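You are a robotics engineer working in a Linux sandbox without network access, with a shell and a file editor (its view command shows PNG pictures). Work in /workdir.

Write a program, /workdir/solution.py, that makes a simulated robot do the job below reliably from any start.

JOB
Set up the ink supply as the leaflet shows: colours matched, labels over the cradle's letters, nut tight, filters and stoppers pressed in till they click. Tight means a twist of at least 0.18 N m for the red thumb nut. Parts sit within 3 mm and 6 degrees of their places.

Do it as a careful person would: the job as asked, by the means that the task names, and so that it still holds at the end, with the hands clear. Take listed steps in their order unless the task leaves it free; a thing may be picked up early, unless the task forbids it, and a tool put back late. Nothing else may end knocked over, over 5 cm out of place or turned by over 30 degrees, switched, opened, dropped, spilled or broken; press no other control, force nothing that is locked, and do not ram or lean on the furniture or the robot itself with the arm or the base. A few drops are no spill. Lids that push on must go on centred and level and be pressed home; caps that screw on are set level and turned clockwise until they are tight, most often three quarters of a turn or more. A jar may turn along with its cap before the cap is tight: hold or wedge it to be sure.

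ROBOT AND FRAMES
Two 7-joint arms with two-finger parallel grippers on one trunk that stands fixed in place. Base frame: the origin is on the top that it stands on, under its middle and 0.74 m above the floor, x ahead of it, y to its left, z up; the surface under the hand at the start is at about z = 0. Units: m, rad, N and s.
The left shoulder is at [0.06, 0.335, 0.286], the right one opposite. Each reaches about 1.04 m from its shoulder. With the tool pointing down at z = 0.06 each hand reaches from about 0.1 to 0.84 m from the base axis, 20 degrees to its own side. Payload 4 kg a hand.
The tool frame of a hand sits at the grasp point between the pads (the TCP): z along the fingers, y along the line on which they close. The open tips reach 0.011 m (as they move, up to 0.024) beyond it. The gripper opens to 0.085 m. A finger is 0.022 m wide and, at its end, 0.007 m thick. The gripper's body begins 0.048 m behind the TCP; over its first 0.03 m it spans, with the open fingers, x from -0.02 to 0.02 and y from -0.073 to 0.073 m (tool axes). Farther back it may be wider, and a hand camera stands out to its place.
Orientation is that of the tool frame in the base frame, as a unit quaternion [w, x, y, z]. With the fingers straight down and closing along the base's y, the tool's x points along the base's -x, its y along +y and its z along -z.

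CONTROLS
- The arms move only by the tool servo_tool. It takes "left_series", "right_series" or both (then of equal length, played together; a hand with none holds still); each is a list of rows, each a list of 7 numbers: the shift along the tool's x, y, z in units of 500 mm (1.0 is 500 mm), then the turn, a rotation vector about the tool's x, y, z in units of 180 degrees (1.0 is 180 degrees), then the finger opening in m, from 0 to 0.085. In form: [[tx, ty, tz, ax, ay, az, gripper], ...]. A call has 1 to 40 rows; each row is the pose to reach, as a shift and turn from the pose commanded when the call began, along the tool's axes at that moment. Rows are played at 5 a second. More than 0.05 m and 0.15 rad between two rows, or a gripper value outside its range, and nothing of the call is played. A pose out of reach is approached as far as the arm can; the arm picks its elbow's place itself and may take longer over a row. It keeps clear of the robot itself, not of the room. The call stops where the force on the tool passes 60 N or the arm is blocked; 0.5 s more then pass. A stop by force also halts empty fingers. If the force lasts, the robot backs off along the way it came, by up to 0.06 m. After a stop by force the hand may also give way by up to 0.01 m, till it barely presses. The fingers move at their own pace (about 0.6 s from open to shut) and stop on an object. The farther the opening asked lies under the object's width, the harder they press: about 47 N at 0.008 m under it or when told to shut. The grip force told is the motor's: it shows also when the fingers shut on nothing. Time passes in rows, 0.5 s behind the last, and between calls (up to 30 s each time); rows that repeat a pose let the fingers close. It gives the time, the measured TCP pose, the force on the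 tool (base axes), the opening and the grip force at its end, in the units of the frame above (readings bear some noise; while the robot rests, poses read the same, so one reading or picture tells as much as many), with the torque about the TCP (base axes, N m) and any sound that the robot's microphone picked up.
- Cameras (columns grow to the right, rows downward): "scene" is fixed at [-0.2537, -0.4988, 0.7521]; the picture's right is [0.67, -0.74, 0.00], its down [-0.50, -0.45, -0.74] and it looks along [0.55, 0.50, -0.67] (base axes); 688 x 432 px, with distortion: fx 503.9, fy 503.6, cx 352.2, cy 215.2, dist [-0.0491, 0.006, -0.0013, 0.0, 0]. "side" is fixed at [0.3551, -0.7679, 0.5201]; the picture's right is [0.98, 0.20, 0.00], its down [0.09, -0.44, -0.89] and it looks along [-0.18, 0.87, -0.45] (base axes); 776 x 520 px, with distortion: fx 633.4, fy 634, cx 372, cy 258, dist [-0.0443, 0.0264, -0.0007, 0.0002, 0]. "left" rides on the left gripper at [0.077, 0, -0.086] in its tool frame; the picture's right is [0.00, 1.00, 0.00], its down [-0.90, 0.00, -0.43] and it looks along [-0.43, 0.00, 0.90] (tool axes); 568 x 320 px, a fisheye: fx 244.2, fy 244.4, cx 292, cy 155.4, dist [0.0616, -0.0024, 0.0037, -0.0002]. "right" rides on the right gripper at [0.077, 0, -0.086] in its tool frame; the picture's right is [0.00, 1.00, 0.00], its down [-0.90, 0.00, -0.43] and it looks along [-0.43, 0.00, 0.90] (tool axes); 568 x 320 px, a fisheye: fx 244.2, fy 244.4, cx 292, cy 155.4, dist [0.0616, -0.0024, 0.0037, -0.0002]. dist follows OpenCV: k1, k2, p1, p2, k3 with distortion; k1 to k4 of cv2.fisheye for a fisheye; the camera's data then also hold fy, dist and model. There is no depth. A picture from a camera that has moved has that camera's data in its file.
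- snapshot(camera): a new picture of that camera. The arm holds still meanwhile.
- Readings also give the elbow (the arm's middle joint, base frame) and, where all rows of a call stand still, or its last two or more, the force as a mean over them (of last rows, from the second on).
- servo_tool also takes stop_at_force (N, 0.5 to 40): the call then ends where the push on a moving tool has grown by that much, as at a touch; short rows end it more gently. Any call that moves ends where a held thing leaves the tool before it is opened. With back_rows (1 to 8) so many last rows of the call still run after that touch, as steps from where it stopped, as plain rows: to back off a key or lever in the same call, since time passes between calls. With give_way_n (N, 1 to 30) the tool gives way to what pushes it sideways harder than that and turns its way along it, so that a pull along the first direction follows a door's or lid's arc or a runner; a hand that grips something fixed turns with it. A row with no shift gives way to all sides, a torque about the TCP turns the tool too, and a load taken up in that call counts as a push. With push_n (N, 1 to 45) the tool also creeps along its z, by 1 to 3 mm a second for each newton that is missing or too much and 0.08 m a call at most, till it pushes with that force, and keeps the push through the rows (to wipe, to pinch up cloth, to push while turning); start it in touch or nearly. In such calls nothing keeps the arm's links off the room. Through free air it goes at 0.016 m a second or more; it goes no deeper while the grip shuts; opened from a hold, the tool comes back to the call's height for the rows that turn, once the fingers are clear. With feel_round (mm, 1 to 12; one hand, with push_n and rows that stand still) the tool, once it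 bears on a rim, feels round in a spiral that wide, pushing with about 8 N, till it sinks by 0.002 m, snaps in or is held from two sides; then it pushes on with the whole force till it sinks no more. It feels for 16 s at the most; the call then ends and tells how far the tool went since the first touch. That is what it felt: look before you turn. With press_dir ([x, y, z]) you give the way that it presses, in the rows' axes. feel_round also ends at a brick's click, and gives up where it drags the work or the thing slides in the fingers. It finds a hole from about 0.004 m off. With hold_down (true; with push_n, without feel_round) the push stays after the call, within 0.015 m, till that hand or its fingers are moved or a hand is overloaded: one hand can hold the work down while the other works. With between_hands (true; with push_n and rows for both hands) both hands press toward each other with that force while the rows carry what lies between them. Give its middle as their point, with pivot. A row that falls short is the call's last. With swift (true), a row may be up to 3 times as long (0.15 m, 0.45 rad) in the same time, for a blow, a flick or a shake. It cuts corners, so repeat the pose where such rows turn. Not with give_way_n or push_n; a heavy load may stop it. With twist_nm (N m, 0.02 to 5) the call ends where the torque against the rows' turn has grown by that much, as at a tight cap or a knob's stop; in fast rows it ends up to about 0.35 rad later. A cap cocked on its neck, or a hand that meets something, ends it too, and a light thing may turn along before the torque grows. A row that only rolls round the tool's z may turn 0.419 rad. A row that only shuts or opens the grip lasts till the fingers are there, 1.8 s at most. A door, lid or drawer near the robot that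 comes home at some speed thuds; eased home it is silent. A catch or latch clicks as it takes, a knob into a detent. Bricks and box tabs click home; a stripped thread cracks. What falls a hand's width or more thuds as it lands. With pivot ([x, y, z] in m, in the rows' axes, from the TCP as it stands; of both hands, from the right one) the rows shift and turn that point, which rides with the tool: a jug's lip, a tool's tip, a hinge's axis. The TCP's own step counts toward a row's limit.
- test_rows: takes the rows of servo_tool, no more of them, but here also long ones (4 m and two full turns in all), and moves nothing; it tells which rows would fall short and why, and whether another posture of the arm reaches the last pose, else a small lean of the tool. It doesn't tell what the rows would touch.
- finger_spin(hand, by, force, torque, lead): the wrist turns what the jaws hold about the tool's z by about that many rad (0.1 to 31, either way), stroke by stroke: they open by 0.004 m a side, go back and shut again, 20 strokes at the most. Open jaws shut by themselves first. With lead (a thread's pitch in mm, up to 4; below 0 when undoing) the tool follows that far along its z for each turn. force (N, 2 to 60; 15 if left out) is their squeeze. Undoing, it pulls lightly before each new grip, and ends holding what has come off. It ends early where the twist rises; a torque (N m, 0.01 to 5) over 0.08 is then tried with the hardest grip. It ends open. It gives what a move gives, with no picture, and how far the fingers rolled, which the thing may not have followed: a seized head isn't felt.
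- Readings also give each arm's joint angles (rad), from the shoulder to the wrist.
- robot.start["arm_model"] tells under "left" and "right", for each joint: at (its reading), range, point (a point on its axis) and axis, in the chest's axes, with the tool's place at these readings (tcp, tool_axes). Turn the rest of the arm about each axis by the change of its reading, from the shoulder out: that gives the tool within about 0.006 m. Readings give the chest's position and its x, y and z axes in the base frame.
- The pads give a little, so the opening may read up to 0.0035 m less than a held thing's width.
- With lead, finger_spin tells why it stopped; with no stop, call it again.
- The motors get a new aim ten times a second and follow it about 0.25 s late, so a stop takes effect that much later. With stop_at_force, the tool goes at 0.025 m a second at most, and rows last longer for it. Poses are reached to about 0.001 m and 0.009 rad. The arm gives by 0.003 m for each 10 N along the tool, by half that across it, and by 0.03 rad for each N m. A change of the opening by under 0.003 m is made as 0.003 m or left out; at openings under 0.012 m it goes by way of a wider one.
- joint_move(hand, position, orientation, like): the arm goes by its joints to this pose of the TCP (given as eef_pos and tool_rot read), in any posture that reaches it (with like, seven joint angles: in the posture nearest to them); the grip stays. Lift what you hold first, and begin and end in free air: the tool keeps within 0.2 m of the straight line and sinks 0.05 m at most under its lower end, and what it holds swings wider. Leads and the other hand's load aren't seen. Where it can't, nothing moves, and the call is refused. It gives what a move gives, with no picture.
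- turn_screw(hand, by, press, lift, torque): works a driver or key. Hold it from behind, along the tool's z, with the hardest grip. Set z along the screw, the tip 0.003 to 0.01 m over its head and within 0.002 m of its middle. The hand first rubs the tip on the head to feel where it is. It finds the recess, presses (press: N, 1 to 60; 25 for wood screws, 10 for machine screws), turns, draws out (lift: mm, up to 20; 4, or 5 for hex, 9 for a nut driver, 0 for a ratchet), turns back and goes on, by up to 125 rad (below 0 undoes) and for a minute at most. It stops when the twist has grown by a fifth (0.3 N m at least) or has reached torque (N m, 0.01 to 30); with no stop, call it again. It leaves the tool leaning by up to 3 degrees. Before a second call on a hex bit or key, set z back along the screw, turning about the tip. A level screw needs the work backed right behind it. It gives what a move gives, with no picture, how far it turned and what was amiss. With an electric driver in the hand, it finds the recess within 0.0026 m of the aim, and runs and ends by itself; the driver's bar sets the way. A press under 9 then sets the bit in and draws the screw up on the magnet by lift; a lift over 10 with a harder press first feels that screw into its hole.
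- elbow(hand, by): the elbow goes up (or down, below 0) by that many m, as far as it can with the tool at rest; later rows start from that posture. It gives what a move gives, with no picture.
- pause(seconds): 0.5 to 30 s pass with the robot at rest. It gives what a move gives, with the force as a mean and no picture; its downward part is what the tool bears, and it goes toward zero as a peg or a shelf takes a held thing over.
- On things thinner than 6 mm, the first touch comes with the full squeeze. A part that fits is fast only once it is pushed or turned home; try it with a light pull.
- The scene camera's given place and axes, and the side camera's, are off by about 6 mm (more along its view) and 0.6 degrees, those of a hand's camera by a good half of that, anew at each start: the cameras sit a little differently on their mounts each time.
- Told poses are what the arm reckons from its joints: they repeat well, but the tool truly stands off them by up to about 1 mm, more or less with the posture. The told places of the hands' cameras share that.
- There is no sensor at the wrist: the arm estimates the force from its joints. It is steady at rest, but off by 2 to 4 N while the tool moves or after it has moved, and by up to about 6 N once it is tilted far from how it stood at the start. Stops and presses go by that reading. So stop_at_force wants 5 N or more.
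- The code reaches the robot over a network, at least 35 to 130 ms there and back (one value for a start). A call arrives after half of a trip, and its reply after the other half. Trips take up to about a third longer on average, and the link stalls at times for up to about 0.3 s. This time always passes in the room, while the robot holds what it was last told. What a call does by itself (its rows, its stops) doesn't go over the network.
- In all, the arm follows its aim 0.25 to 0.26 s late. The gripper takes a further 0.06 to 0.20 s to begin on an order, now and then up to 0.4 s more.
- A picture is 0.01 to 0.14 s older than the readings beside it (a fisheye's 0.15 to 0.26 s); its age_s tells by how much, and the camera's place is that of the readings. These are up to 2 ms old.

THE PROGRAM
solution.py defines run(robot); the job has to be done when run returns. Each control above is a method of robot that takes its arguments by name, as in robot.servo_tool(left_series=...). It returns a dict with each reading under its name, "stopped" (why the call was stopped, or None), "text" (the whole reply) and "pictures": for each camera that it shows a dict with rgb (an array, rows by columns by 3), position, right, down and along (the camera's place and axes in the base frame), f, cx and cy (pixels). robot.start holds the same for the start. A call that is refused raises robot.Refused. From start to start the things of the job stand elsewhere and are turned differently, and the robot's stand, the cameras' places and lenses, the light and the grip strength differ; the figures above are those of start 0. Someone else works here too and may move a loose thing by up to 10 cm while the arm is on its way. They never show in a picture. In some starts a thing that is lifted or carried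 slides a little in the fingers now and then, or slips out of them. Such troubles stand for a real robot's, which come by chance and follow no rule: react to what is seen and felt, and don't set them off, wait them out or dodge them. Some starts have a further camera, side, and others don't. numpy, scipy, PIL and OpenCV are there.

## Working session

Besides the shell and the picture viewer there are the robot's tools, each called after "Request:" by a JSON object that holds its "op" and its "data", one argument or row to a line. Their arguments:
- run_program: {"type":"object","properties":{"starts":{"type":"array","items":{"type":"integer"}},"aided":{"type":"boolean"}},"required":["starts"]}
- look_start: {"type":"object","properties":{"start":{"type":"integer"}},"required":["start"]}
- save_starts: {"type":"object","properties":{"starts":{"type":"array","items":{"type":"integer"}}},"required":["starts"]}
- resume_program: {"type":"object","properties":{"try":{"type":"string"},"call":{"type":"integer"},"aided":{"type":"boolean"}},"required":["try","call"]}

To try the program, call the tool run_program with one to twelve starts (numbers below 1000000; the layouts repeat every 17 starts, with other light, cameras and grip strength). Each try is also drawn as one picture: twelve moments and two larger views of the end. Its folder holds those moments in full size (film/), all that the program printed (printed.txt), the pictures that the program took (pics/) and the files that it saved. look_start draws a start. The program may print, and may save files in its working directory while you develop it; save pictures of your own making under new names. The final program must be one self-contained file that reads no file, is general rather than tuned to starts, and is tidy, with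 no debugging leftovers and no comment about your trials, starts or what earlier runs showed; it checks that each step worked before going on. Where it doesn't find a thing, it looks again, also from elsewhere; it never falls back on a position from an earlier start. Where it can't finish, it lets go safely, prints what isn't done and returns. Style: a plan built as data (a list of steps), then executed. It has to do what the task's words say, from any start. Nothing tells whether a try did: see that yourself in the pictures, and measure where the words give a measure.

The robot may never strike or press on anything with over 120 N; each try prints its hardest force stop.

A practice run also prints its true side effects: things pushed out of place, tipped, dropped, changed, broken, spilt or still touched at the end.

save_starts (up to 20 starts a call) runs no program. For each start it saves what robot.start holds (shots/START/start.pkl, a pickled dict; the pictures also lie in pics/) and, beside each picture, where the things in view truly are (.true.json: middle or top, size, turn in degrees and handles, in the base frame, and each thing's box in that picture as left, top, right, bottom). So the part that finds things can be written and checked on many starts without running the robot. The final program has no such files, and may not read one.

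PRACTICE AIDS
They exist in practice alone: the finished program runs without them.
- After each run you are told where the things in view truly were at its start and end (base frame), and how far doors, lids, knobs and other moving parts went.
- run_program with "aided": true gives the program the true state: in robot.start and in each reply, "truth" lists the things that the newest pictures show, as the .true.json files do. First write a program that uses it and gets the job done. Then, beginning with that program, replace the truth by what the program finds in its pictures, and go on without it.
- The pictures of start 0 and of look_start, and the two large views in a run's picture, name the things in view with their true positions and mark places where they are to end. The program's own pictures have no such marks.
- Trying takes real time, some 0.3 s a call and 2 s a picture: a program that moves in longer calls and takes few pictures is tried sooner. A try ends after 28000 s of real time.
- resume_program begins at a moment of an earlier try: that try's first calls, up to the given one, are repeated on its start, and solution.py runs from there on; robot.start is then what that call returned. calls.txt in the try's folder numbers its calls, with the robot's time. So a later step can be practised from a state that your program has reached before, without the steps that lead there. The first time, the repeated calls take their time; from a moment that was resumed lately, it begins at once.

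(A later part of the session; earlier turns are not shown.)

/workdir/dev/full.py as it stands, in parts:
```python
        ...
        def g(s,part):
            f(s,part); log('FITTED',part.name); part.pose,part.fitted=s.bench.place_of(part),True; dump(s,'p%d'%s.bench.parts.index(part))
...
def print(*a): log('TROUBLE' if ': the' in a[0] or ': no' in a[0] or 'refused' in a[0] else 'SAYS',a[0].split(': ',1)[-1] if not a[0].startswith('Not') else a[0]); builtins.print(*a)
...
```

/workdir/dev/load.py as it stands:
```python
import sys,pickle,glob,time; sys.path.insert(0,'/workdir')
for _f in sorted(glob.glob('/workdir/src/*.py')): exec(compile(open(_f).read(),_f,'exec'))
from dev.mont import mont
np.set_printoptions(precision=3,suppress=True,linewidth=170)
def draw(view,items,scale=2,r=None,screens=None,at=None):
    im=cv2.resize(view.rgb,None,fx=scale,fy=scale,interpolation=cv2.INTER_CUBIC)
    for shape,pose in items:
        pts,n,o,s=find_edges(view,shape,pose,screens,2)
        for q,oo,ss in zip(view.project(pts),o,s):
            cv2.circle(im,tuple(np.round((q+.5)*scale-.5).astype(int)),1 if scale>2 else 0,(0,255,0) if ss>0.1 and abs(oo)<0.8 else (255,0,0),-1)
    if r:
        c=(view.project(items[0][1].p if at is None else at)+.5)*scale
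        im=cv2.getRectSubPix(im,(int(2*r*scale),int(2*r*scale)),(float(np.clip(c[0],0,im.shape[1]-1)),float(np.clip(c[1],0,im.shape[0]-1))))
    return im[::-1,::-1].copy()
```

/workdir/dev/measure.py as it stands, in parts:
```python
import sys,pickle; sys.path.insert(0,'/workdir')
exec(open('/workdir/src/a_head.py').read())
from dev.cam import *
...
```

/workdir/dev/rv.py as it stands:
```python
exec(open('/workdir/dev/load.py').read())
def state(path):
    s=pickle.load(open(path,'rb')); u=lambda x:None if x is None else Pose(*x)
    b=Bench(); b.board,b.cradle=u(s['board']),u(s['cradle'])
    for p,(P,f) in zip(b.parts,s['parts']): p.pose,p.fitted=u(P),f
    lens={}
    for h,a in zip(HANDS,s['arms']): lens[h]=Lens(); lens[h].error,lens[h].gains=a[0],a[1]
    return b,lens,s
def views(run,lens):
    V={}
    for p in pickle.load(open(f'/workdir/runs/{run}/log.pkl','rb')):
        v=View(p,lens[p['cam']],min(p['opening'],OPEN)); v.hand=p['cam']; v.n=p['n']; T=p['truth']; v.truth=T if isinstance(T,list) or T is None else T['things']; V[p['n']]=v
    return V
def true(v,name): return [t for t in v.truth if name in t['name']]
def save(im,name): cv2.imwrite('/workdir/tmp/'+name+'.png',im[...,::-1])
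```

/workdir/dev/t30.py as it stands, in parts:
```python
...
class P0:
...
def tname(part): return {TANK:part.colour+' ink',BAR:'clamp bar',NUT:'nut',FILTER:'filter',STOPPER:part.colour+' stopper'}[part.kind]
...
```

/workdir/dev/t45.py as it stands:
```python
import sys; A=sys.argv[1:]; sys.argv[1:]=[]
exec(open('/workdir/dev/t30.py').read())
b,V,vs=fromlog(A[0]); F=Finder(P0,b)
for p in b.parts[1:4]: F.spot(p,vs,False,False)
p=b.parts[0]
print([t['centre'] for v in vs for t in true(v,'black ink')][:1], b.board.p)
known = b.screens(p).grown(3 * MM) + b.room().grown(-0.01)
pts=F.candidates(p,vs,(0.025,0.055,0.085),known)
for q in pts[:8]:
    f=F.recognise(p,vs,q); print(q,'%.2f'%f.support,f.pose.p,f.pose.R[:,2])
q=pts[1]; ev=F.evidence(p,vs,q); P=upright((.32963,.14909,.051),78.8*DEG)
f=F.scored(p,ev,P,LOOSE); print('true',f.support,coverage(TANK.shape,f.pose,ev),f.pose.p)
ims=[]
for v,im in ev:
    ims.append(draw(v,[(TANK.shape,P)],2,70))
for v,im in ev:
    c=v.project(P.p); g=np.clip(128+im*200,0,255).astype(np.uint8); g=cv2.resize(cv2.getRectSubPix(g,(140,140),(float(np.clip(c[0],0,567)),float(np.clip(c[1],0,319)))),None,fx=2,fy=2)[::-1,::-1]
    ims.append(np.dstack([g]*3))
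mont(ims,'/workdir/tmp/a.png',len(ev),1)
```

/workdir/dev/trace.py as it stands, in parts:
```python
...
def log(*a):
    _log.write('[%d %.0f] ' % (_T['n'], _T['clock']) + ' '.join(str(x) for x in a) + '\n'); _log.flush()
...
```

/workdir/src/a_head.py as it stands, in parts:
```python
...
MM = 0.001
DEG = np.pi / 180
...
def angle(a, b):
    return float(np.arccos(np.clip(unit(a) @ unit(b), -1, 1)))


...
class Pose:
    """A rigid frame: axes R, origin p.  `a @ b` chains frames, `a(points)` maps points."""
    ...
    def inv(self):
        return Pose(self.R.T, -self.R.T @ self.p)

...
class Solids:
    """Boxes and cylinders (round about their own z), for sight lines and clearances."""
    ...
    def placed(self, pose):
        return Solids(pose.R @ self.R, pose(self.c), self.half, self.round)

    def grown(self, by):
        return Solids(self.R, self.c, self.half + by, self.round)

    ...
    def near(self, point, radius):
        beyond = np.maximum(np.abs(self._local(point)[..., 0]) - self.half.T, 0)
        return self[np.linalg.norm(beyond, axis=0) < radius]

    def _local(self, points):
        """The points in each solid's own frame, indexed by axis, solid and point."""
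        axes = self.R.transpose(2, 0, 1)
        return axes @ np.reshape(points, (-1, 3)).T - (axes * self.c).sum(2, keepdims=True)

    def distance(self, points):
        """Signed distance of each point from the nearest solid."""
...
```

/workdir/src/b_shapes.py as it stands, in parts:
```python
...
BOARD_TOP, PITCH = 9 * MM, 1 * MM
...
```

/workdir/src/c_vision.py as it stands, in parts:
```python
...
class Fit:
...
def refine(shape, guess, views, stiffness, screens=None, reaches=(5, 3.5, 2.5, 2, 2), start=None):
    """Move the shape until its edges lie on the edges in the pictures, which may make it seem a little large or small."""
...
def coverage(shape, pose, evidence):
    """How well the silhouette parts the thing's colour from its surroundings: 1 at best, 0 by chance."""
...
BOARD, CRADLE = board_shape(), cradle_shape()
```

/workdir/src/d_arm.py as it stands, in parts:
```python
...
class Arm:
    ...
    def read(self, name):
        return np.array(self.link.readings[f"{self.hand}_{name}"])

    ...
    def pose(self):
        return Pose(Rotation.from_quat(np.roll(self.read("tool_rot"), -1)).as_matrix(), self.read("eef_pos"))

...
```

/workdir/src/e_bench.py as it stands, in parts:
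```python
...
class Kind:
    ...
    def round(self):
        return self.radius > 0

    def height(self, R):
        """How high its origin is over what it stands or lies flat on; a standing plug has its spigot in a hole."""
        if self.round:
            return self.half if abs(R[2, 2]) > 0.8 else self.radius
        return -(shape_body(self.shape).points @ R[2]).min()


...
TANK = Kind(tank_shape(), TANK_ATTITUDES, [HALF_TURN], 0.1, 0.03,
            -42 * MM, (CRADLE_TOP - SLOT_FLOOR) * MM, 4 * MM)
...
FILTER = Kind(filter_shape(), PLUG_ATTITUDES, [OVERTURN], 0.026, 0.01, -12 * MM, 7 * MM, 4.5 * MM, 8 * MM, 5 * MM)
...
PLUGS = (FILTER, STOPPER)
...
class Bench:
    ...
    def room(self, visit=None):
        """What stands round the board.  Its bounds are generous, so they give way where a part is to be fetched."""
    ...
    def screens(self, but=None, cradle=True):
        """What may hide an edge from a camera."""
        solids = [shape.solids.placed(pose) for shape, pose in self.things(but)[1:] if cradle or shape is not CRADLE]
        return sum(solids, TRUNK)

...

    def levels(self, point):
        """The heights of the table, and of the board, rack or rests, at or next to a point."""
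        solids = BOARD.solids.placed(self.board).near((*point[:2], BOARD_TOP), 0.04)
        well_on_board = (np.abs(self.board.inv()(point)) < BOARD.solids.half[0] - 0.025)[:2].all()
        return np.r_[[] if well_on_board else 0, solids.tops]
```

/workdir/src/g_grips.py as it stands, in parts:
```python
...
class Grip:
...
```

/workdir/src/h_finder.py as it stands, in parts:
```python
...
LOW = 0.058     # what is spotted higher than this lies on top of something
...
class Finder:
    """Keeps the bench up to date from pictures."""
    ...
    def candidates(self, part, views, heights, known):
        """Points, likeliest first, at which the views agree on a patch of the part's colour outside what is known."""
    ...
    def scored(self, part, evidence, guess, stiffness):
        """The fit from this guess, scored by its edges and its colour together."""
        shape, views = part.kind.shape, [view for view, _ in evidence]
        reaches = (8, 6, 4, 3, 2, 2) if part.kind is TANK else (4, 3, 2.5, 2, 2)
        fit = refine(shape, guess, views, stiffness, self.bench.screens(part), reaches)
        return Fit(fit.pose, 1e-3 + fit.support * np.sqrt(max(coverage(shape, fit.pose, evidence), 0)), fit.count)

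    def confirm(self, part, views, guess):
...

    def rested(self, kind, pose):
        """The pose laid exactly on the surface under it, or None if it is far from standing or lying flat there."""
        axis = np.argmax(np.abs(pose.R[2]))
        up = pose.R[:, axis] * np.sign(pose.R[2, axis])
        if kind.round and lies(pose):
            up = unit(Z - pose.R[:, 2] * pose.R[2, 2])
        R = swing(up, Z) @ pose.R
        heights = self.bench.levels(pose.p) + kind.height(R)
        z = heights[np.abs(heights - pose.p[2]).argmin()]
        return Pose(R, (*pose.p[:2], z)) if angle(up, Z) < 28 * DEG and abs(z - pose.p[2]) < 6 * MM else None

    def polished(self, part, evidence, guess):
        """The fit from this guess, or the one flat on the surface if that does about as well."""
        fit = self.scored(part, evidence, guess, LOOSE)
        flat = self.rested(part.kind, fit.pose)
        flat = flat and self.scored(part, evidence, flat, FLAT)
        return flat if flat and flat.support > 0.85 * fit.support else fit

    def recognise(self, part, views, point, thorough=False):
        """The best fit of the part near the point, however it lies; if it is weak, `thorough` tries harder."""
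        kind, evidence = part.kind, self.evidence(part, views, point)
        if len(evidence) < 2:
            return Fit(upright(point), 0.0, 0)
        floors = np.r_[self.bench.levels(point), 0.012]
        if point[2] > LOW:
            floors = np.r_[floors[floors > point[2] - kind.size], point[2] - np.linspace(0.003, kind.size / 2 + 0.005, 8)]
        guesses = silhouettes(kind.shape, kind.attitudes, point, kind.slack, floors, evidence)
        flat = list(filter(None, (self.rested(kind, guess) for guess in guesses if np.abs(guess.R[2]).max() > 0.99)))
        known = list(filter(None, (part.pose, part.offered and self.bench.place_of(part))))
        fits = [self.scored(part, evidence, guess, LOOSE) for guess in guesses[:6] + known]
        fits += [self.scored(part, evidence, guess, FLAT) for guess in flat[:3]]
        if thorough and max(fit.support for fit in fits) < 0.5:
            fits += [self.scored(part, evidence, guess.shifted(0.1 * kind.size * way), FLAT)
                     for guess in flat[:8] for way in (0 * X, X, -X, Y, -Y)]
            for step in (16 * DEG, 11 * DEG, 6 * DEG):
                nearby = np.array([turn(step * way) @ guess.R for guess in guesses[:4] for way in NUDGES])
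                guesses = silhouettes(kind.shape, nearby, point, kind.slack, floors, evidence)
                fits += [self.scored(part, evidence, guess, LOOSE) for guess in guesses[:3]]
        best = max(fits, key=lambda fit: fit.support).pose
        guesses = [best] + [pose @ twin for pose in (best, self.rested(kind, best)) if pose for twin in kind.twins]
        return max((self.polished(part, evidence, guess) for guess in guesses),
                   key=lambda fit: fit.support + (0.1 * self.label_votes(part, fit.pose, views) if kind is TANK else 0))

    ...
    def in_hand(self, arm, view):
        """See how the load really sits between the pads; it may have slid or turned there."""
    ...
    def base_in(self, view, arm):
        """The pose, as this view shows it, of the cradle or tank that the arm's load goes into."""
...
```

View /workdir/tmp/a.png

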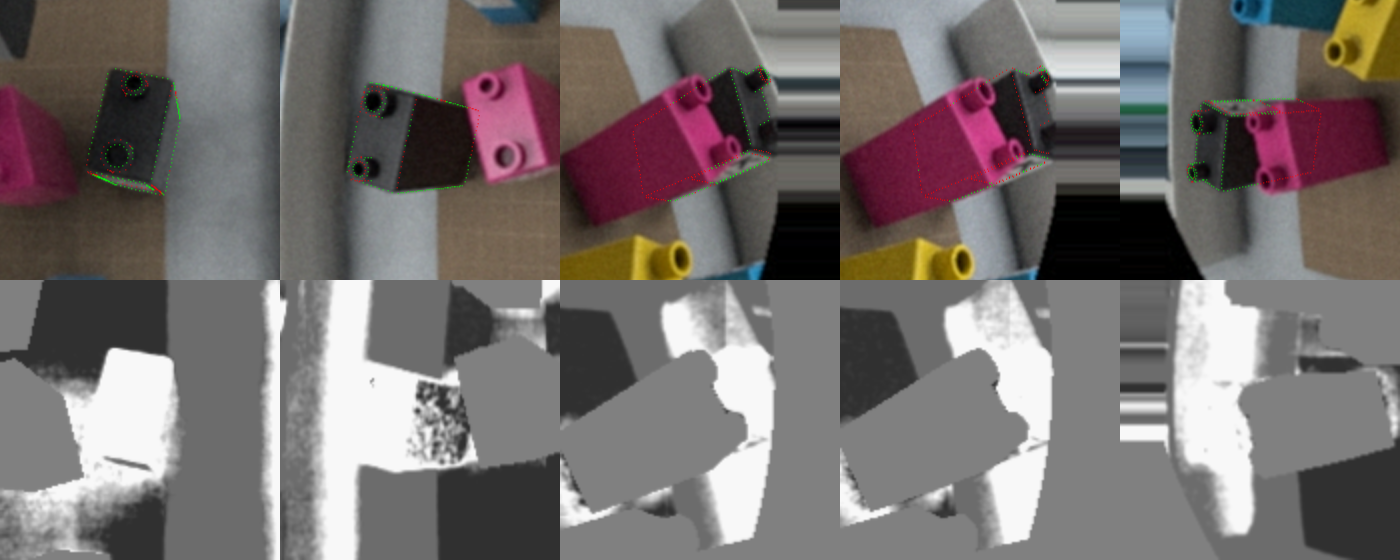

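```bash
cd /workdir && python3 - <<'EOF'
from dev.sub import sub
sub('a_head.py','''    def _local(self, points):''','''    def under(self, point, radius):
        """Those that stand upright below the point, or within the radius of there."""
        beyond = np.maximum(np.abs(self._local(point)[:2, :, 0]) - self.half.T[:2], 0)
        return self[(np.linalg.norm(beyond, axis=0) < radius) & (self.R[:, 2, 2] ** 2 > 0.98) & (self.tops < point[2])]

    def _local(self, points):''')
sub('e_bench.py','''    def levels(self, point):
        """The heights of the table, and of the board, rack or rests, at or next to a point."""
        solids = BOARD.solids.placed(self.board).near((*point[:2], BOARD_TOP), 0.04)
        well_on_board = (np.abs(self.board.inv()(point)) < BOARD.solids.half[0] - 0.025)[:2].all()
        return np.r_[[] if well_on_board else 0, solids.tops]''','''    def levels(self, part, point):
        """The heights of the surfaces on which the part may rest if it is at or next to this point."""
        solids = (BOARD.solids.placed(self.board) + self.screens(part)).under(point + 0.012 * Z, 0.03)
        well_on_board = (np.abs(self.board.inv()(point)) < BOARD.solids.half[0] - 0.025)[:2].all()
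        heights = np.unique(np.r_[[] if well_on_board else 0, solids.tops].round(4))
        return heights[heights >= min(point[2] - part.kind.size, heights.max())]''')
sub('h_finder.py','''        shape, views = part.kind.shape, [view for view, _ in evidence]
        reaches = (8, 6, 4, 3, 2, 2) if part.kind is TANK else (4, 3, 2.5, 2, 2)
        fit = refine(shape, guess, views, stiffness, self.bench.screens(part), reaches)
        return Fit(fit.pose, 1e-3 + fit.support * np.sqrt(max(coverage(shape, fit.pose, evidence), 0)), fit.count)
''','''        shape, views, screens = part.kind.shape, [view for view, _ in evidence], self.bench.screens(part)
        fit = refine(shape, guess, views, stiffness, screens, (8, 6, 4, 3, 2, 2) if part.kind is TANK else (4, 3, 2.5, 2, 2))
        share = coverage(shape, fit.pose, evidence) if screens.distance([fit.pose.p])[0] > -4 * MM else 0
        return Fit(fit.pose, 1e-3 + fit.support * np.sqrt(max(share, 0)), fit.count)
''',
'''    def rested(self, kind, pose):
        """The pose laid exactly on the surface under it, or None if it is far from standing or lying flat there."""
        axis = np.argmax(np.abs(pose.R[2]))
''','''    def rested(self, part, pose):
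        """The pose laid exactly on the surface under it, or None if it is far from standing or lying flat there."""
        kind, axis = part.kind, np.argmax(np.abs(pose.R[2]))
''',
'self.bench.levels(pose.p) + kind.height(R)','self.bench.levels(part, pose.p) + kind.height(R)',
'flat = self.rested(part.kind, fit.pose)','flat = self.rested(part, fit.pose)',
'''        floors = np.r_[self.bench.levels(point), 0.012]
        if point[2] > LOW:
            floors = np.r_[floors[floors > point[2] - kind.size], point[2] - np.linspace(0.003, kind.size / 2 + 0.005, 8)]
''','''        floors = self.bench.levels(part, point)
        floors = np.r_[floors, floors.max() - 7 * MM]       # a spigot may be in a hole
''',
'(self.rested(kind, guess) for guess','(self.rested(part, guess) for guess',
'(best, self.rested(kind, best))','(best, self.rested(part, best))')
EOF
grep -n "rested\|levels" src/*.py | cut -c1-160; python3 dev/t45.py 028_start40
```

```text
src/e_bench.py:189:    def levels(self, part, point):
src/h_finder.py:202:    def rested(self, part, pose):
src/h_finder.py:209:        heights = self.bench.levels(part, pose.p) + kind.height(R)
src/h_finder.py:216:        flat = self.rested(part, fit.pose)
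src/h_finder.py:225:        floors = self.bench.levels(part, point)
src/h_finder.py:228:        flat = list(filter(None, (self.rested(part, guess) for guess in guesses if np.abs(guess.R[2]).max() > 0.99)))
src/h_finder.py:240:        guesses = [best] + [pose @ twin for pose in (best, self.rested(part, best)) if pose for twin in kind.twins]
[[0.33, 0.15, 0.057]] [ 0.365 -0.15  -0.   ]
[ 0.341 -0.109  0.085] 0.04 [ 0.346 -0.131  0.052] [-0.195  0.876  0.44 ]
[0.326 0.149 0.085] 0.26 [0.33  0.149 0.051] [-0.001  0.001  1.   ]
[ 0.356 -0.268  0.025] 0.10 [ 0.359 -0.245  0.016] [ 0.027  0.994 -0.104]
[ 0.341 -0.205  0.085] 0.00 [ 0.344 -0.211  0.048] [ 0.212 -0.811  0.545]
[ 0.233 -0.448  0.025] 0.17 [ 0.241 -0.422  0.041] [-0.002 -1.    -0.015]
[0.419 0.068 0.055] 0.10 [0.428 0.095 0.054] [-0.09   0.539  0.838]
[ 0.389 -0.22   0.025] 0.06 [ 0.364 -0.254  0.008] [ 0.151  0.975 -0.165]
[ 0.245 -0.403  0.055] 0.17 [ 0.241 -0.422  0.041] [-0.002 -1.    -0.015]
true 0.26737117956324113 0.2343909740447998 [0.33  0.149 0.051]
```

```bash
cd /workdir && python3 - <<'EOF'
from dev.sub import sub
sub('e_bench.py','.under(point + 0.012 * Z, 0.03)','.under(np.maximum(point, (-9, -9, 0)) + 0.012 * Z, 0.03)')
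sub('e_bench.py','''        solids = (BOARD.solids.placed(self.board) + self.screens(part)).under(np.maximum(point, (-9, -9, 0)) + 0.012 * Z, 0.03)
''','''        solids = BOARD.solids.placed(self.board) + self.screens(part)
        solids = solids.under((*point[:2], max(point[2], 0) + 0.012), 0.03)
''')
sub('h_finder.py','''        floors = np.r_[floors, floors.max() - 7 * MM]       # a spigot may be in a hole
''','''        if kind in PLUGS and floors.max() > 2 * BOARD_TOP:      # its spigot may be in a hole
            floors = np.r_[floors, floors.max() - kind.depth]
''')
EOF
cat > dev/t46.py <<'EOF'
import sys; A=sys.argv[1:]; sys.argv[1:]=[]
exec(open('/workdir/dev/t30.py').read())
import os
# lost plugs: search in the recorded views
for run,st,lo,hi,k in (('028_start35','p7',617,873,8),('028_start41','p6',617,758,7)):
    print(run,sorted(os.listdir(f'runs/{run}'))[5:])
    os.system(f"grep -E 'search|TROUBLE|FITTED' runs/{run}/log.txt | cut -c1-150 | tail -22")
EOF
python3 dev/t46.py
```

```text
[162 375] FITTED yellow tank
[190 431] TROUBLE the magenta tank caught on its way in
[201 466] TROUBLE the magenta tank caught on its way in
[234 529] FITTED magenta tank
[266 593] FITTED clamp bar
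[303 835] FITTED thumb nut
[331 900] TROUBLE the fingers did not close rightly on the filter of the black tank
[367 976] TROUBLE the filter of the cyan tank is not in the fingers
[416 1081] FITTED filter of the yellow tank
[438 1130] TROUBLE the seat of the filter of the magenta tank is not where it was
[471 1233] TROUBLE the seat of the filter of the magenta tank is not where it was
[504 1340] TROUBLE the filter of the magenta tank is not in the fingers
[582 1607] search 275s: [('filter of', [350, -450, 17]), ('filter of', None), ('filter of', None), ('black sto', [225, -602, 17]), ('cyan stop', [170,
[616 1697] TROUBLE the filter of the black tank did not get over its seat (stopped in row 7 (right hand): the held thing left the tool; the commanded 
[873 2646] search 1155s: [('filter of', None), ('filter of', None), ('filter of', None), ('black sto', [225, -602, 17]), ('cyan stop', [170, -628, 7])
[873 2646] TROUBLE the filter of the cyan tank is not to be found
[920 2812] search 173s: [('filter of', [316, -260, 108]), ('filter of', None), ('filter of', [288, -361, 121]), ('black sto', [225, -602, 17]), ('cyan
[1195 3792] search 1079s: [('filter of', None), ('filter of', None), ('filter of', None), ('black sto', [225, -602, 17]), ('cyan stop', [170, -628, 7]
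    f(s,part); log('FITTED',part.name); part.pose,part.fitted=s.bench.place_of(part),True; dump(s,'p%d'%s.bench.parts.index(part))
    self.search([part])
    if _T['lost']>=2 or _T['searches']>9 or _T['clock']>3600: raise Cut('too many searches')
<run_path>.Cut: too many searches
[60 146] search 125s: [('black tan', [340, -173, 51]), ('cyan tank', [402, -73, 51]), ('yellow ta', [496, -143, 51]), ('magenta t', [331, -99, 52]), (
[89 237] FITTED black tank
[116 285] FITTED cyan tank
[152 357] FITTED yellow tank
[185 412] FITTED magenta tank
[226 492] FITTED clamp bar
[268 746] FITTED thumb nut
[332 886] FITTED filter of the black tank
[377 976] FITTED filter of the cyan tank
[390 1004] TROUBLE the filter of the yellow tank is no longer where it was
[459 1141] TROUBLE the filter of the magenta tank did not click
[514 1315] search 181s: [('filter of', [415, -368, 17]), ('filter of', None), ('black sto', [199, -619, 7]), ('cyan stop', [227, -676, 7]), ('yellow s
[533 1361] TROUBLE the seat of the filter of the yellow tank is not where it was
[617 1571] FITTED filter of the yellow tank
[758 2050] search 565s: [('filter of', None), ('black sto', [199, -619, 7]), ('cyan stop', [227, -676, 7]), ('yellow st', [215, -543, 7]), ('magenta s
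[758 2050] TROUBLE the filter of the magenta tank is not to be found
[905 2552] search 581s: [('filter of', None), ('black sto', [199, -619, 7]), ('cyan stop', [227, -676, 7]), ('yellow st', [215, -543, 7]), ('magenta s
    f(s,part); log('FITTED',part.name); part.pose,part.fitted=s.bench.place_of(part),True; dump(s,'p%d'%s.bench.parts.index(part))
    self.search([part])
    if _T['lost']>=2 or _T['searches']>9 or _T['clock']>3600: raise Cut('too many searches')
<run_path>.Cut: too many searches
028_start35 ['pics', 'printed.txt', 's_p0.pkl', 's_p1.pkl', 's_p2.pkl', 's_p3.pkl', 's_p4.pkl', 's_p5.pkl', 's_p8.pkl', 's_r192.pkl', 's_r203.pkl', 's_r333.pkl', 's_r369.pkl', 's_r440.pkl', 's_r473.pkl', 's_r506.pkl', 's_r618.pkl', 's_r875.pkl', 's_survey.pkl', 'solution.py']
028_start41 ['pics', 'printed.txt', 's_p0.pkl', 's_p1.pkl', 's_p2.pkl', 's_p3.pkl', 's_p4.pkl', 's_p5.pkl', 's_p6.pkl', 's_p7.pkl', 's_p8.pkl', 's_r392.pkl', 's_r461.pkl', 's_r535.pkl', 's_r760.pkl', 's_survey.pkl', 'solution.py']
```

```bash
cd /workdir && cat > dev/t46.py <<'EOF'
import sys; A=sys.argv[1:]; sys.argv[1:]=[]
exec(open('/workdir/dev/t30.py').read())
# lost plugs: search in the recorded views
run,st,lo=A[0],A[1],int(A[2]); his=list(map(int,A[3:]))
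b,lens,_=state(f'runs/{run}/s_{st}.pkl'); V=views(run,lens); F=Finder(P0,b)
for p in b.parts:
    if p.kind is FILTER and not p.fitted: p.pose=None; p.offered=True
for n,hi in enumerate(his):
    vs=[v for k,v in V.items() if lo<=k<=hi]
    T=np.unique(np.round([t['centre'] for v in vs for t in true(v,'filter')],3),axis=0)
    print(len(vs),'views; true',T.tolist()); t0=time.time()
    p=next(p for p in b.parts if p.pose is None)
    known = b.screens(p).grown(3 * MM) + (Solids() if n else b.room().grown(-0.01))
    pts=F.candidates(p,vs,(0.008, 0.017, 0.026, 0.06, 0.112, 0.124),known)
    for q in pts[:10]:
        f=F.recognise(p,vs,q); print('  ',q,'%.0f mm'%(1000*np.linalg.norm(T-q,axis=1).min()),'%.2f'%f.support,f.pose.p,f.pose.R[:,2])
    print('%.0fs'%(time.time()-t0),flush=True)
EOF
grep -E "snap" runs/028_start35/log.txt | awk '{print $1}' | tr -d '[' | awk '$1>617 && $1<875' | tr '\n' ' '; echo;  grep -E "snap" runs/028_start41/log.txt | awk '{print $1}' | tr -d '[' | awk '$1>617 && $1<760' | tr '\n' ' '
```

```text
623 625 627 630 632 634 636 639 642 645 648 652 656 660 663 666 669 672 675 678 681 684 687 691 695 700 703 706 709 711 713 716 718 720 722 724 727 729 732 735 738 741 744 747 750 753 756 759 762 765 768 771 774 777 780 783 788 791 795 797 800 803 805 808 810 812 814 816 818 821 824 827 830 833 836 839 842 845 848 851 854 857 860 863 867 870 873 
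620 622 624 627 629 631 633 636 642 648 651 654 657 660 663 666 668 670 673 675 677 679 681 683 685 688 691 695 698 703 706 711 715 717 720 723 725 728 730 732 734 736 738 742 746 749 752 755 758 
```

```bash
cd /workdir && export OMP_NUM_THREADS=1; (timeout 570 python3 dev/t46.py 028_start35 r618 617 648 760 873 > tmp/o1 2>&1 & timeout 570 python3 dev/t46.py 028_start41 r760 617 648 700 758 > tmp/o2 2>&1; wait; cat tmp/o1 tmp/o2)
```

```text
11 views; true [[0.047, -0.548, 0.008], [0.302, -0.39, 0.124], [0.306, -0.29, 0.122], [0.32, -0.301, 0.124]]
   [ 0.3   -0.39   0.124] 2 mm 0.51 [ 0.302 -0.392  0.125] [ 0.839 -0.544 -0.001]
   [ 0.321 -0.303  0.124] 2 mm 0.43 [ 0.319 -0.302  0.124] [-0.392  0.92  -0.   ]
   [ 0.333 -0.324  0.06 ] 69 mm 0.00 [ 0.328 -0.318  0.047] [-0.645 -0.184  0.742]
   [ 0.294 -0.432  0.06 ] 77 mm 0.17 [ 0.279 -0.424  0.059] [ 0.83  -0.005 -0.558]
   [ 0.306 -0.315  0.06 ] 67 mm 0.00 [ 0.304 -0.316  0.057] [0.169 0.548 0.819]
   [0.441 0.036 0.008] 370 mm 0.12 [0.442 0.044 0.008] [ 0.57  -0.531  0.626]
   [0.243 0.039 0.008] 354 mm 0.07 [0.247 0.056 0.   ] [-0.431 -0.498  0.752]
   [ 0.333 -0.252  0.124] 46 mm 0.13 [ 0.329 -0.245  0.108] [-0.321  0.928 -0.192]
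   [ 0.231 -0.819  0.008] 328 mm 0.08 [ 0.241 -0.824  0.013] [ 0.461 -0.118  0.88 ]
   [ 0.426 -0.819  0.008] 462 mm 0.10 [ 0.419 -0.826  0.008] [-0.652 -0.758  0.   ]
8s
48 views; true [[0.047, -0.548, 0.008], [0.302, -0.39, 0.124], [0.306, -0.29, 0.122], [0.32, -0.301, 0.124]]
   [ 0.3   -0.39   0.124] 2 mm 0.54 [ 0.302 -0.392  0.125] [ 0.837 -0.548 -0.001]
   [ 0.321 -0.303  0.124] 2 mm 0.45 [ 0.319 -0.301  0.124] [-0.399  0.917 -0.   ]
   [ 0.333 -0.324  0.06 ] 69 mm 0.14 [ 0.333 -0.321  0.058] [ 0. -0. -1.]
   [ 0.051 -0.549  0.017] 10 mm 0.60 [ 0.045 -0.548  0.008] [-0.589  0.808 -0.   ]
   [ 0.534 -0.156  0.008] 283 mm 0.15 [ 0.537 -0.16   0.008] [ 0.667 -0.745 -0.   ]
   [ 0.306 -0.315  0.06 ] 67 mm 0.00 [ 0.303 -0.324  0.067] [ 0.576 -0.581 -0.576]
   [ 0.54  -0.201  0.026] 260 mm 0.12 [ 0.538 -0.211  0.011] [-0.012  0.844  0.535]
   [ 0.54  -0.309  0.017] 245 mm 0.14 [ 0.54  -0.31   0.005] [ 0.041 -0.767  0.64 ]
   [0.372 0.042 0.008] 357 mm 0.12 [0.362 0.043 0.006] [-0.865 -0.148  0.48 ]
   [0.396 0.039 0.008] 359 mm 0.09 [0.383 0.043 0.008] [ 0.99   0.142 -0.   ]
14s
87 views; true [[0.047, -0.548, 0.008], [0.302, -0.39, 0.124], [0.306, -0.29, 0.122], [0.32, -0.301, 0.124]]
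   [ 0.3   -0.39   0.124] 2 mm 0.54 [ 0.302 -0.392  0.125] [ 0.837 -0.548 -0.001]
   [ 0.321 -0.303  0.124] 2 mm 0.45 [ 0.319 -0.301  0.124] [-0.399  0.917 -0.   ]
   [ 0.333 -0.324  0.06 ] 69 mm 0.14 [ 0.333 -0.321  0.058] [ 0. -0. -1.]
   [ 0.045 -0.549  0.008] 3 mm 0.60 [ 0.045 -0.548  0.008] [-0.589  0.808 -0.   ]
   [ 0.537 -0.156  0.017] 282 mm 0.22 [ 0.538 -0.166  0.016] [-0.197  0.188 -0.962]
   [ 0.54  -0.201  0.026] 260 mm 0.14 [ 0.537 -0.192  0.006] [ 0.04  -0.821  0.57 ]
   [ 0.306 -0.315  0.06 ] 67 mm 0.00 [ 0.303 -0.324  0.067] [ 0.576 -0.581 -0.576]
   [ 0.543 -0.306  0.026] 243 mm 0.21 [ 0.548 -0.303  0.052] [-0.735 -0.124  0.667]
   [ 0.294 -0.429  0.06 ] 76 mm 0.00 [ 0.288 -0.417  0.036] [ 0.851  0.523 -0.052]
   [0.375 0.039 0.008] 355 mm 0.14 [0.365 0.043 0.007] [-0.779 -0.139  0.611]
20s
10 views; true [[0.074, -0.458, 0.008], [0.246, -0.374, 0.121], [0.323, -0.303, 0.122], [0.352, -0.276, 0.122]]
   [ 0.37  -0.342  0.026] 114 mm 0.13 [ 0.36  -0.342  0.017] [ 0.725  0.689 -0.   ]
   [ 0.325 -0.357  0.06 ] 82 mm 0.09 [ 0.318 -0.351  0.053] [ 0.64 -0.63 -0.44]
   [0.445 0.039 0.008] 348 mm 0.06 [0.433 0.045 0.012] [ 0.693 -0.103  0.714]
   [0.247 0.039 0.008] 351 mm 0.09 [0.251 0.046 0.008] [ 0.256  0.967 -0.   ]
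   [ 0.223 -0.819  0.008] 390 mm 0.09 [ 0.235 -0.825  0.008] [-0.812  0.584 -0.   ]
   [ 0.43  -0.822  0.008] 497 mm 0.08 [ 0.419 -0.825  0.008] [-0.727 -0.687  0.   ]
   [ 0.319 -0.33   0.06 ] 68 mm 0.00 [ 0.325 -0.337  0.05 ] [-0.517 -0.649 -0.558]
   [0.457 0.057 0.06 ] 355 mm 0.11 [0.452 0.05  0.008] [ 0.599  0.8   -0.   ]
   [0.274 0.027 0.06 ] 319 mm 0.07 [0.261 0.039 0.005] [ 0.  0. -1.]
   [ 0.253 -0.819  0.008] 403 mm 0.09 [ 0.253 -0.824  0.008] [-0.475  0.88   0.   ]
9s
29 views; true [[0.074, -0.458, 0.008], [0.246, -0.374, 0.121], [0.323, -0.303, 0.122], [0.352, -0.276, 0.122]]
   [ 0.358 -0.351  0.026] 113 mm 0.16 [ 0.356 -0.346  0.015] [0.692 0.585 0.423]
   [ 0.073 -0.459  0.008] 1 mm 0.54 [ 0.075 -0.459  0.008] [-0.848  0.53  -0.001]
   [ 0.322 -0.357  0.06 ] 82 mm 0.07 [ 0.32  -0.354  0.059] [ 0.85  -0.434 -0.298]
   [ 0.085 -0.465  0.026] 22 mm 0.55 [ 0.075 -0.459  0.008] [-0.848  0.53  -0.001]
   [ 0.313 -0.399  0.026] 119 mm 0.10 [ 0.302 -0.393  0.011] [-0.986  0.11  -0.121]
   [ 0.316 -0.378  0.06 ] 93 mm 0.09 [ 0.325 -0.367  0.045] [0.551 0.458 0.698]
   [0.376 0.039 0.008] 336 mm 0.10 [0.364 0.041 0.011] [-0.64   0.168 -0.75 ]
   [ 0.385 -0.318  0.06 ] 82 mm 0.14 [ 0.385 -0.313  0.058] [-0.805 -0.108  0.583]
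   [0.391 0.036 0.026] 329 mm 0.09 [0.383 0.042 0.01 ] [-0.892 -0.162  0.421]
   [0.229 0.042 0.008] 360 mm 0.04 [0.24  0.049 0.008] [ 0.4   -0.917 -0.   ]
12s
49 views; true [[0.074, -0.458, 0.008], [0.246, -0.374, 0.121], [0.323, -0.303, 0.122], [0.352, -0.276, 0.122]]
   [ 0.073 -0.459  0.008] 1 mm 0.64 [ 0.075 -0.458  0.008] [-0.854  0.521 -0.001]
   [ 0.361 -0.351  0.026] 114 mm 0.16 [ 0.356 -0.345  0.015] [0.686 0.58  0.439]
   [ 0.325 -0.357  0.06 ] 82 mm 0.08 [ 0.323 -0.354  0.058] [ 0.769 -0.296 -0.567]
   [ 0.085 -0.465  0.026] 22 mm 0.64 [ 0.075 -0.458  0.008] [-0.854  0.52  -0.001]
   [ 0.313 -0.399  0.026] 119 mm 0.10 [ 0.302 -0.393  0.011] [-0.986  0.11  -0.121]
   [ 0.367 -0.33   0.06 ] 81 mm 0.10 [ 0.375 -0.32   0.054] [-0.996 -0.073  0.06 ]
   [0.373 0.039 0.008] 336 mm 0.10 [0.364 0.041 0.011] [-0.649  0.169 -0.741]
   [0.448 0.042 0.026] 346 mm 0.05 [0.44  0.052 0.006] [-0.657  0.229 -0.719]
   [0.361 0.039 0.026] 330 mm 0.08 [0.354 0.042 0.008] [ 0.383 -0.924 -0.   ]
   [0.454 0.108 0.008] 414 mm 0.12 [0.452 0.103 0.007] [-0.569 -0.784 -0.247]
14s
```

```bash
cd /workdir && export OMP_NUM_THREADS=1; (timeout 2000 python3 dev/t6.py 0 0 1 2 3 4 5 6 7 8 9 10 11 12 13 14 15 16 > tmp/o6 2>&1 &) ; for r in 028_start34 028_start35 028_start40; do echo $r; grep -E "in_hand" runs/$r/log.txt | awk '$4<0.5' | cut -c1-140 | head -12; done; ls runs/028_start40 runs/028_start42 runs/028_start43 | tr '\n' ' '
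```

```text
028_start34
[84 228] in_hand 0.41 n 191 moved [-0.31  0.24 -0.51] [-0.2  -1.06  0.35] ERR [ 0.6 -0.1 13. ] tilt 2/1
[86 234] in_hand 0.37 n 190 moved [0.64 0.   0.88] [-0.07  2.54 -0.1 ] ERR [ 0.5 -0.7 11.7] tilt 1/2
[88 235] in_hand 0.35 n 191 moved [ 0.49 -0.02  2.12] [ 0.08  0.44 -0.06] ERR [-1.  -0.5  9.7] tilt 3/1
[90 237] in_hand 0.33 n 191 moved [0.08 0.06 0.01] [-0.09  0.04  0.01] ERR [-0.4  0.   9.5] tilt 4/0
[102 273] in_hand 0.43 n 191 moved [-0.08 -0.04 -1.24] [ 0.31 -0.82  0.24] ERR [ 0.5 -0.4 10.9] tilt 2/1
[104 278] in_hand 0.34 n 190 moved [ 1.07 -0.27  1.13] [ 0.42  2.62 -0.22] ERR [ 0.1 -0.5  9.8] tilt 1/3
[106 280] in_hand 0.33 n 190 moved [0.08 0.13 0.46] [-0.4   0.11  0.06] ERR [-0.2  0.1  9.2] tilt 3/1
[108 281] in_hand 0.31 n 189 moved [ 0.37 -0.05  0.03] [ 0.04  0.67 -0.05] ERR [-0.6 -0.2  9.4] tilt 3/1
028_start35
[178 404] in_hand 0.35 n 184 moved [-0.46  0.27  1.08] [-0.68 -4.76  0.44] ERR [-0.9  0.4 16.8] tilt 6/5
[181 411] in_hand 0.36 n 179 moved [-0.44 -0.02 -0.84] [ 0.1  -1.42  0.12] ERR [-1.4 -1.4 17.7] tilt 1/1
[183 412] in_hand 0.35 n 179 moved [-0.39 -0.03 -0.74] [ 0.03 -0.72 -0.14] ERR [-1.4 -1.5 18.3] tilt 1/1
[194 437] in_hand 0.40 n 185 moved [-0.   -0.06  0.75] [ 0.05 -0.18  0.03] ERR [-0.3 -1.2 17.9] tilt 0/0
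[196 441] in_hand 0.38 n 179 moved [-0.47 -0.01 -0.34] [ 0.04 -0.27 -0.15] ERR [-0.9 -2.1 18.6] tilt 0/0
028_start40
[186 467] in_hand 0.37 n 190 moved [-0.02  0.    0.76] [ 0.24  1.28 -0.26] ERR [-1.  -1.7 20.9] tilt 0/1
[188 472] in_hand 0.38 n 184 moved [-0.88  0.11 -0.43] [-0.15 -1.16  0.05] ERR [-0.3 -2.1 21.2] tilt 1/1
[197 503] in_hand 0.36 n 190 moved [ 0.77 -0.14  0.12] [ 0.15  1.26 -0.03] ERR [-0.5 -1.1 20.9] tilt 0/1
[200 509] in_hand 0.36 n 185 moved [-0.83  0.16  0.14] [-0.19 -1.43 -0.01] ERR [-1.1 -2.1 21.5] tilt 1/1
[235 587] in_hand 0.47 n 184 moved [ 0.09  0.28 -0.17] [-0.51 -0.03  0.01] ERR [-0.6 -0.8  1.4] tilt 1/0
[286 700] in_hand 0.44 n 69 moved [ 2.78 -0.01  0.57] [-0.08  3.78  0.28] ERR [-0.  25.4  3.9] tilt 6/4
[289 704] in_hand 0.49 n 69 moved [ 0.11 -0.04  0.06] [-0.02 -0.58  0.08] ERR [-0.  25.6  1.9] tilt 2/1
[361 852] in_hand 0.48 n 64 moved [-0.7  -0.11  0.49] [-0.03 -1.58 -0.  ] ERR [-1.4 -1.   1. ] tilt 1/2
runs/028_start40: calls.txt film film.png log.pkl log.txt pics printed.txt s_p0.pkl s_p1.pkl s_p10.pkl s_p11.pkl s_p12.pkl s_p13.pkl s_p2.pkl s_p3.pkl s_p4.pkl s_p5.pkl s_p6.pkl s_p7.pkl s_p8.pkl s_p9.pkl s_r195.pkl s_r208.pkl s_r280.pkl s_r299.pkl s_r373.pkl s_r453.pkl s_r490.pkl s_r523.pkl s_r551.pkl s_r595.pkl s_survey.pkl solution.py  runs/028_start42: calls.txt film film.png log.pkl log.txt pics printed.txt s_p0.pkl s_p1.pkl s_p10.pkl s_p11.pkl s_p12.pkl s_p13.pkl s_p2.pkl s_p3.pkl s_p4.pkl s_p5.pkl s_p6.pkl s_p7.pkl s_p8.pkl s_p9.pkl s_r388.pkl s_r420.pkl s_r458.pkl s_r460.pkl s_r614.pkl s_r636.pkl s_r723.pkl s_survey.pkl solution.py  runs/028_start43: calls.txt film film.png log.pkl log.txt pics printed.txt s_p0.pkl s_p1.pkl s_p10.pkl s_p11.pkl s_p12.pkl s_p13.pkl s_p2.pkl s_p3.pkl s_p4.pkl s_p5.pkl s_p6.pkl s_p7.pkl s_p8.pkl s_p9.pkl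 s_r421.pkl s_survey.pkl solution.py 
```

```bash
cd /workdir && export OMP_NUM_THREADS=1; cat > dev/t47.py <<'EOF'
import sys; A=sys.argv[1:]; sys.argv[1:]=[]
exec(open('/workdir/dev/t30.py').read())
class A0: pass
def armof(s,b):
    for a in s['arms']:
        if a[3] is not None:
            m=A0(); m.load=b.parts[a[3]]; m.hold=Pose(*a[4]); m.grasp=Grip(Pose(*a[5][0]),*a[5][1:]); return m
for run,st,ns in (('028_start34','r100',(84,86,88,90,102,104)),('028_start35','r192',(178,181,183,194,196)),('028_start40','r195',(186,188,197,200))):
    b,lens,s=state(f'runs/{run}/s_{st}.pkl'); V=views(run,lens); F=Finder(P0,b); arm=armof(s,b); arm.hold=arm.grasp.tool.inv()
    for n in ns:
        v=V[n]; t0=time.time(); f=F.in_hand(arm,v); arm.load.pose=f.pose; m=arm.load.middle; arm.load.pose=None
        t=min(true(v,tname(arm.load)),key=lambda t:np.linalg.norm(t['centre']-m))
        arm.load_pose=v.tool@arm.hold; c0=b.cradle; g=F.base_in(v,arm); T=true(v,'cradle')[0]
        print(run,n,'%.2f'%f.support,((m-t['centre'])*1000).round(1),t['tilt'],'%.0f'%(angle(f.pose.R[:,2],Z)/DEG),'%.1fs'%(time.time()-t0),'cradle',((g.p-T['centre'])[:2]*1000).round(1))
EOF
python3 dev/t47.py
```

```text
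028_start34 84 0.62 [ 0.8 -0.1 -1.3] 2 1 1.2s cradle [-0.9  0.1]
028_start34 86 0.59 [ 0.9 -0.8 -1.6] 1 1 1.1s cradle [-0.5 -0.1]
028_start34 88 0.58 [ 0.2 -0.8 -1.5] 3 2 1.2s cradle [-0.8 -0. ]
028_start34 90 0.57 [ 0.9 -0.4 -1.5] 4 3 1.2s cradle [-0.8  0.1]
028_start34 102 0.62 [ 0.9 -0.6 -1.2] 2 2 1.3s cradle [-0.4 -0.4]
028_start34 104 0.55 [ 1.3 -0.5 -1. ] 1 1 1.3s cradle [-0.4 -0.3]
028_start35 178 0.63 [-1.  -0.9  1.3] 6 4 1.3s cradle [-0.9 -0.5]
028_start35 181 0.70 [-1.5 -1.8  1.1] 1 1 1.2s cradle [-0.6  0.1]
028_start35 183 0.68 [-1.6 -1.6  0.8] 1 0 1.2s cradle [-0.7 -0.4]
028_start35 194 0.71 [-0.3 -1.   0.7] 0 1 1.2s cradle [-0.7  0. ]
028_start35 196 0.66 [-0.9 -2.   1. ] 0 0 1.2s cradle [-0.8  0.3]
028_start40 186 0.65 [-1.  -1.5 -0.6] 0 0 1.1s cradle [-0.9 -1.1]
028_start40 188 0.67 [-0.5 -2.5 -0.6] 1 2 1.2s cradle [-0.7 -1.1]
028_start40 197 0.65 [-0.6 -0.8 -0.8] 0 1 1.1s cradle [-0.9 -0.9]
028_start40 200 0.66 [-1.  -2.5  0.1] 1 2 1.1s cradle [-0.9 -1.1]
```

```bash
cd /workdir && for r in 028_start42 028_start43 028_start34 028_start40; do echo $r; grep -E "TROUBLE|DUMPED r" runs/$r/log.txt | cut -c1-130; done; cat tmp/o6
```

```text
028_start42
[386 1107] TROUBLE the seat of the filter of the cyan tank is not where it was
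[388 1111] DUMPED r388 call 388
[418 1185] TROUBLE the filter of the cyan tank is not in the fingers
[420 1188] DUMPED r420 call 420
[456 1281] TROUBLE no clear way for the right arm
[458 1287] DUMPED r458 call 458
[458 1287] TROUBLE no clear way for the right arm
[460 1291] DUMPED r460 call 460
[612 1717] TROUBLE the filter of the cyan tank is no longer where it was
[614 1722] DUMPED r614 call 614
[634 1762] TROUBLE the seat of the filter of the cyan tank is not where it was
[636 1767] DUMPED r636 call 636
[721 2009] TROUBLE the right hand fell short of its aim (stopped (right hand): the held thing left the tool; the commanded pose is
[723 2011] DUMPED r723 call 723
028_start43
[419 1163] TROUBLE the seat of the filter of the yellow tank is not where it was
[421 1167] DUMPED r421 call 421
028_start34
[98 266] TROUBLE the black tank caught on its way in
[100 271] DUMPED r100 call 100
[116 311] TROUBLE the black tank caught on its way in
[118 316] DUMPED r118 call 118
[502 1320] TROUBLE no clear way for the left arm
[504 1326] DUMPED r504 call 504
[504 1326] TROUBLE no clear way for the left arm
[506 1331] DUMPED r506 call 506
[577 1514] TROUBLE no clear way for the left arm
[579 1537] DUMPED r579 call 579
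[679 1772] TROUBLE the left hand fell short of its aim (stopped (left hand): the held thing left the tool; the commanded pose is n
[681 1775] DUMPED r681 call 681
028_start40
[193 496] TROUBLE the magenta tank caught on its way in
[195 501] DUMPED r195 call 195
[206 534] TROUBLE the magenta tank caught on its way in
[208 539] DUMPED r208 call 208
[278 685] TROUBLE the clamp bar caught on its way in
[280 687] DUMPED r280 call 280
[297 730] TROUBLE the clamp bar caught on its way in
[299 733] DUMPED r299 call 299
[371 992] TROUBLE the nut did not run down tight on the bar
[373 994] DUMPED r373 call 373
[451 1238] TROUBLE the seat of the filter of the black tank is not where it was
[453 1243] DUMPED r453 call 453
[488 1344] TROUBLE the seat of the filter of the black tank is not where it was
[490 1348] DUMPED r490 call 490
[521 1458] TROUBLE the right hand fell short of its aim (stopped in row 2 (right hand): the held thing left the tool; the commande
[523 1462] DUMPED r523 call 523
[549 1524] TROUBLE the seat of the filter of the cyan tank is not where it was
[551 1529] DUMPED r551 call 551
[593 1629] TROUBLE the seat of the filter of the cyan tank is not where it was
[595 1634] DUMPED r595 call 595
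0 blaT:r1/0 cyaT:r1/15 yelT:r1/0 magT:r1/15 cla:r1/0 thu:r0/0 fil:l3/41 fil:l7/90>l3/50 fil:l5/50 fil:l12/90>l9/33 blaS:l7/90>l3/41 cyaS:l3/41 yelS:l0/0 magS:l3/41 37s
```

```bash
cd /workdir && export OMP_NUM_THREADS=1; cat > dev/t48.py <<'EOF'
import sys; A=sys.argv[1:]; sys.argv[1:]=[]
exec(open('/workdir/dev/t30.py').read())
class A0: pass
def armof(s,b):
    for a in s['arms']:
        if a[3] is not None:
            m=A0(); m.load=b.parts[a[3]]; m.hold=Pose(*a[4]); m.grasp=Grip(Pose(*a[5][0]),*a[5][1:]); return m
_r=refine_round
def refine_round(*a):
    f=_r(*a); print('   %.2f/%d'%(f.support,f.count),end=''); return f
for run,st,ns in (('028_start43','r421',(419,)),('028_start42','r388',(386,)),('028_start42','r636',(634,)),('028_start40','r453',(451,)),('028_start40','r490',(488,)),('028_start40','r551',(549,)),('028_start40','r595',(593,)),('028_start35','r440',(438,)),('028_start35','r473',(471,)),('028_start41','r535',(533,))):
    b,lens,s=state(f'runs/{run}/s_{st}.pkl'); V=views(run,lens); F=Finder(P0,b); arm=armof(s,b)
    for n in ns:
        v=V[n]; arm.load_pose=v.tool@arm.hold; t0=time.time()
        try: g=F.base_in(v,arm)
        except Trouble as e: print(run,n,e); continue
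        T=true(v,arm.load.base.colour+' ink')[0]
        print(' ',run,n,'%.1fs'%(time.time()-t0),'tank',((g.p-T['centre'])*1000).round(1),'lean %.0f'%(angle(v.tool.R[:,2],-Z)/DEG))
b,lens,s=state(f'runs/028_start40/s_p3.pkl'); V=views('028_start40',lens); F=Finder(P0,b); bar=b.parts[4]
ns=[k for k in V if 245<k<258]; print(ns); vs=[V[k] for k in ns[-2:]]; t0=time.time(); f=F.recognise(bar,vs,bar.middle,True); print(bar.pose.p,f.pose.p,f.support,true(vs[0],'bar')[0]['centre'],time.time()-t0)
EOF
python3 dev/t48.py
```

```text
   0.57/230   0.63/139  028_start43 419 0.2s tank [ 3.9 -1.2 -4.3] lean 41
   0.66/31   0.29/46  028_start42 386 0.0s tank [-1.1  0.2 -6. ] lean 75
   0.61/59   0.52/153  028_start42 634 0.2s tank [ 2.6 -0.8 -6.2] lean 75
   0.58/78   0.21/32  028_start40 451 0.1s tank [-0.3 -1.3 -6. ] lean 76
   0.63/85   0.08/29  028_start40 488 0.0s tank [-0.3 -1.1 -5.9] lean 75
   0.38/14   0.23/20  028_start40 549 0.0s tank [-2.   0.9 -5.9] lean 90
   0.60/18   0.30/40  028_start40 593 0.0s tank [ 1.1  1.5 -5.7] lean 91
   0.68/25   0.00/0  028_start35 438 0.0s tank [-1.7 -0.9 -6. ] lean 76
   0.69/27   0.00/0  028_start35 471 0.0s tank [-2.1 -0.8 -6. ] lean 77
   0.71/68   0.68/95  028_start41 533 0.1s tank [ 0.6 -2.7 -5.6] lean 89
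[247, 250, 252, 254, 256]
[ 0.476 -0.332  0.022] [ 0.476 -0.361  0.024] 0.6529786345474459 [0.475, -0.36, 0.023] 1.5566153526306152
```

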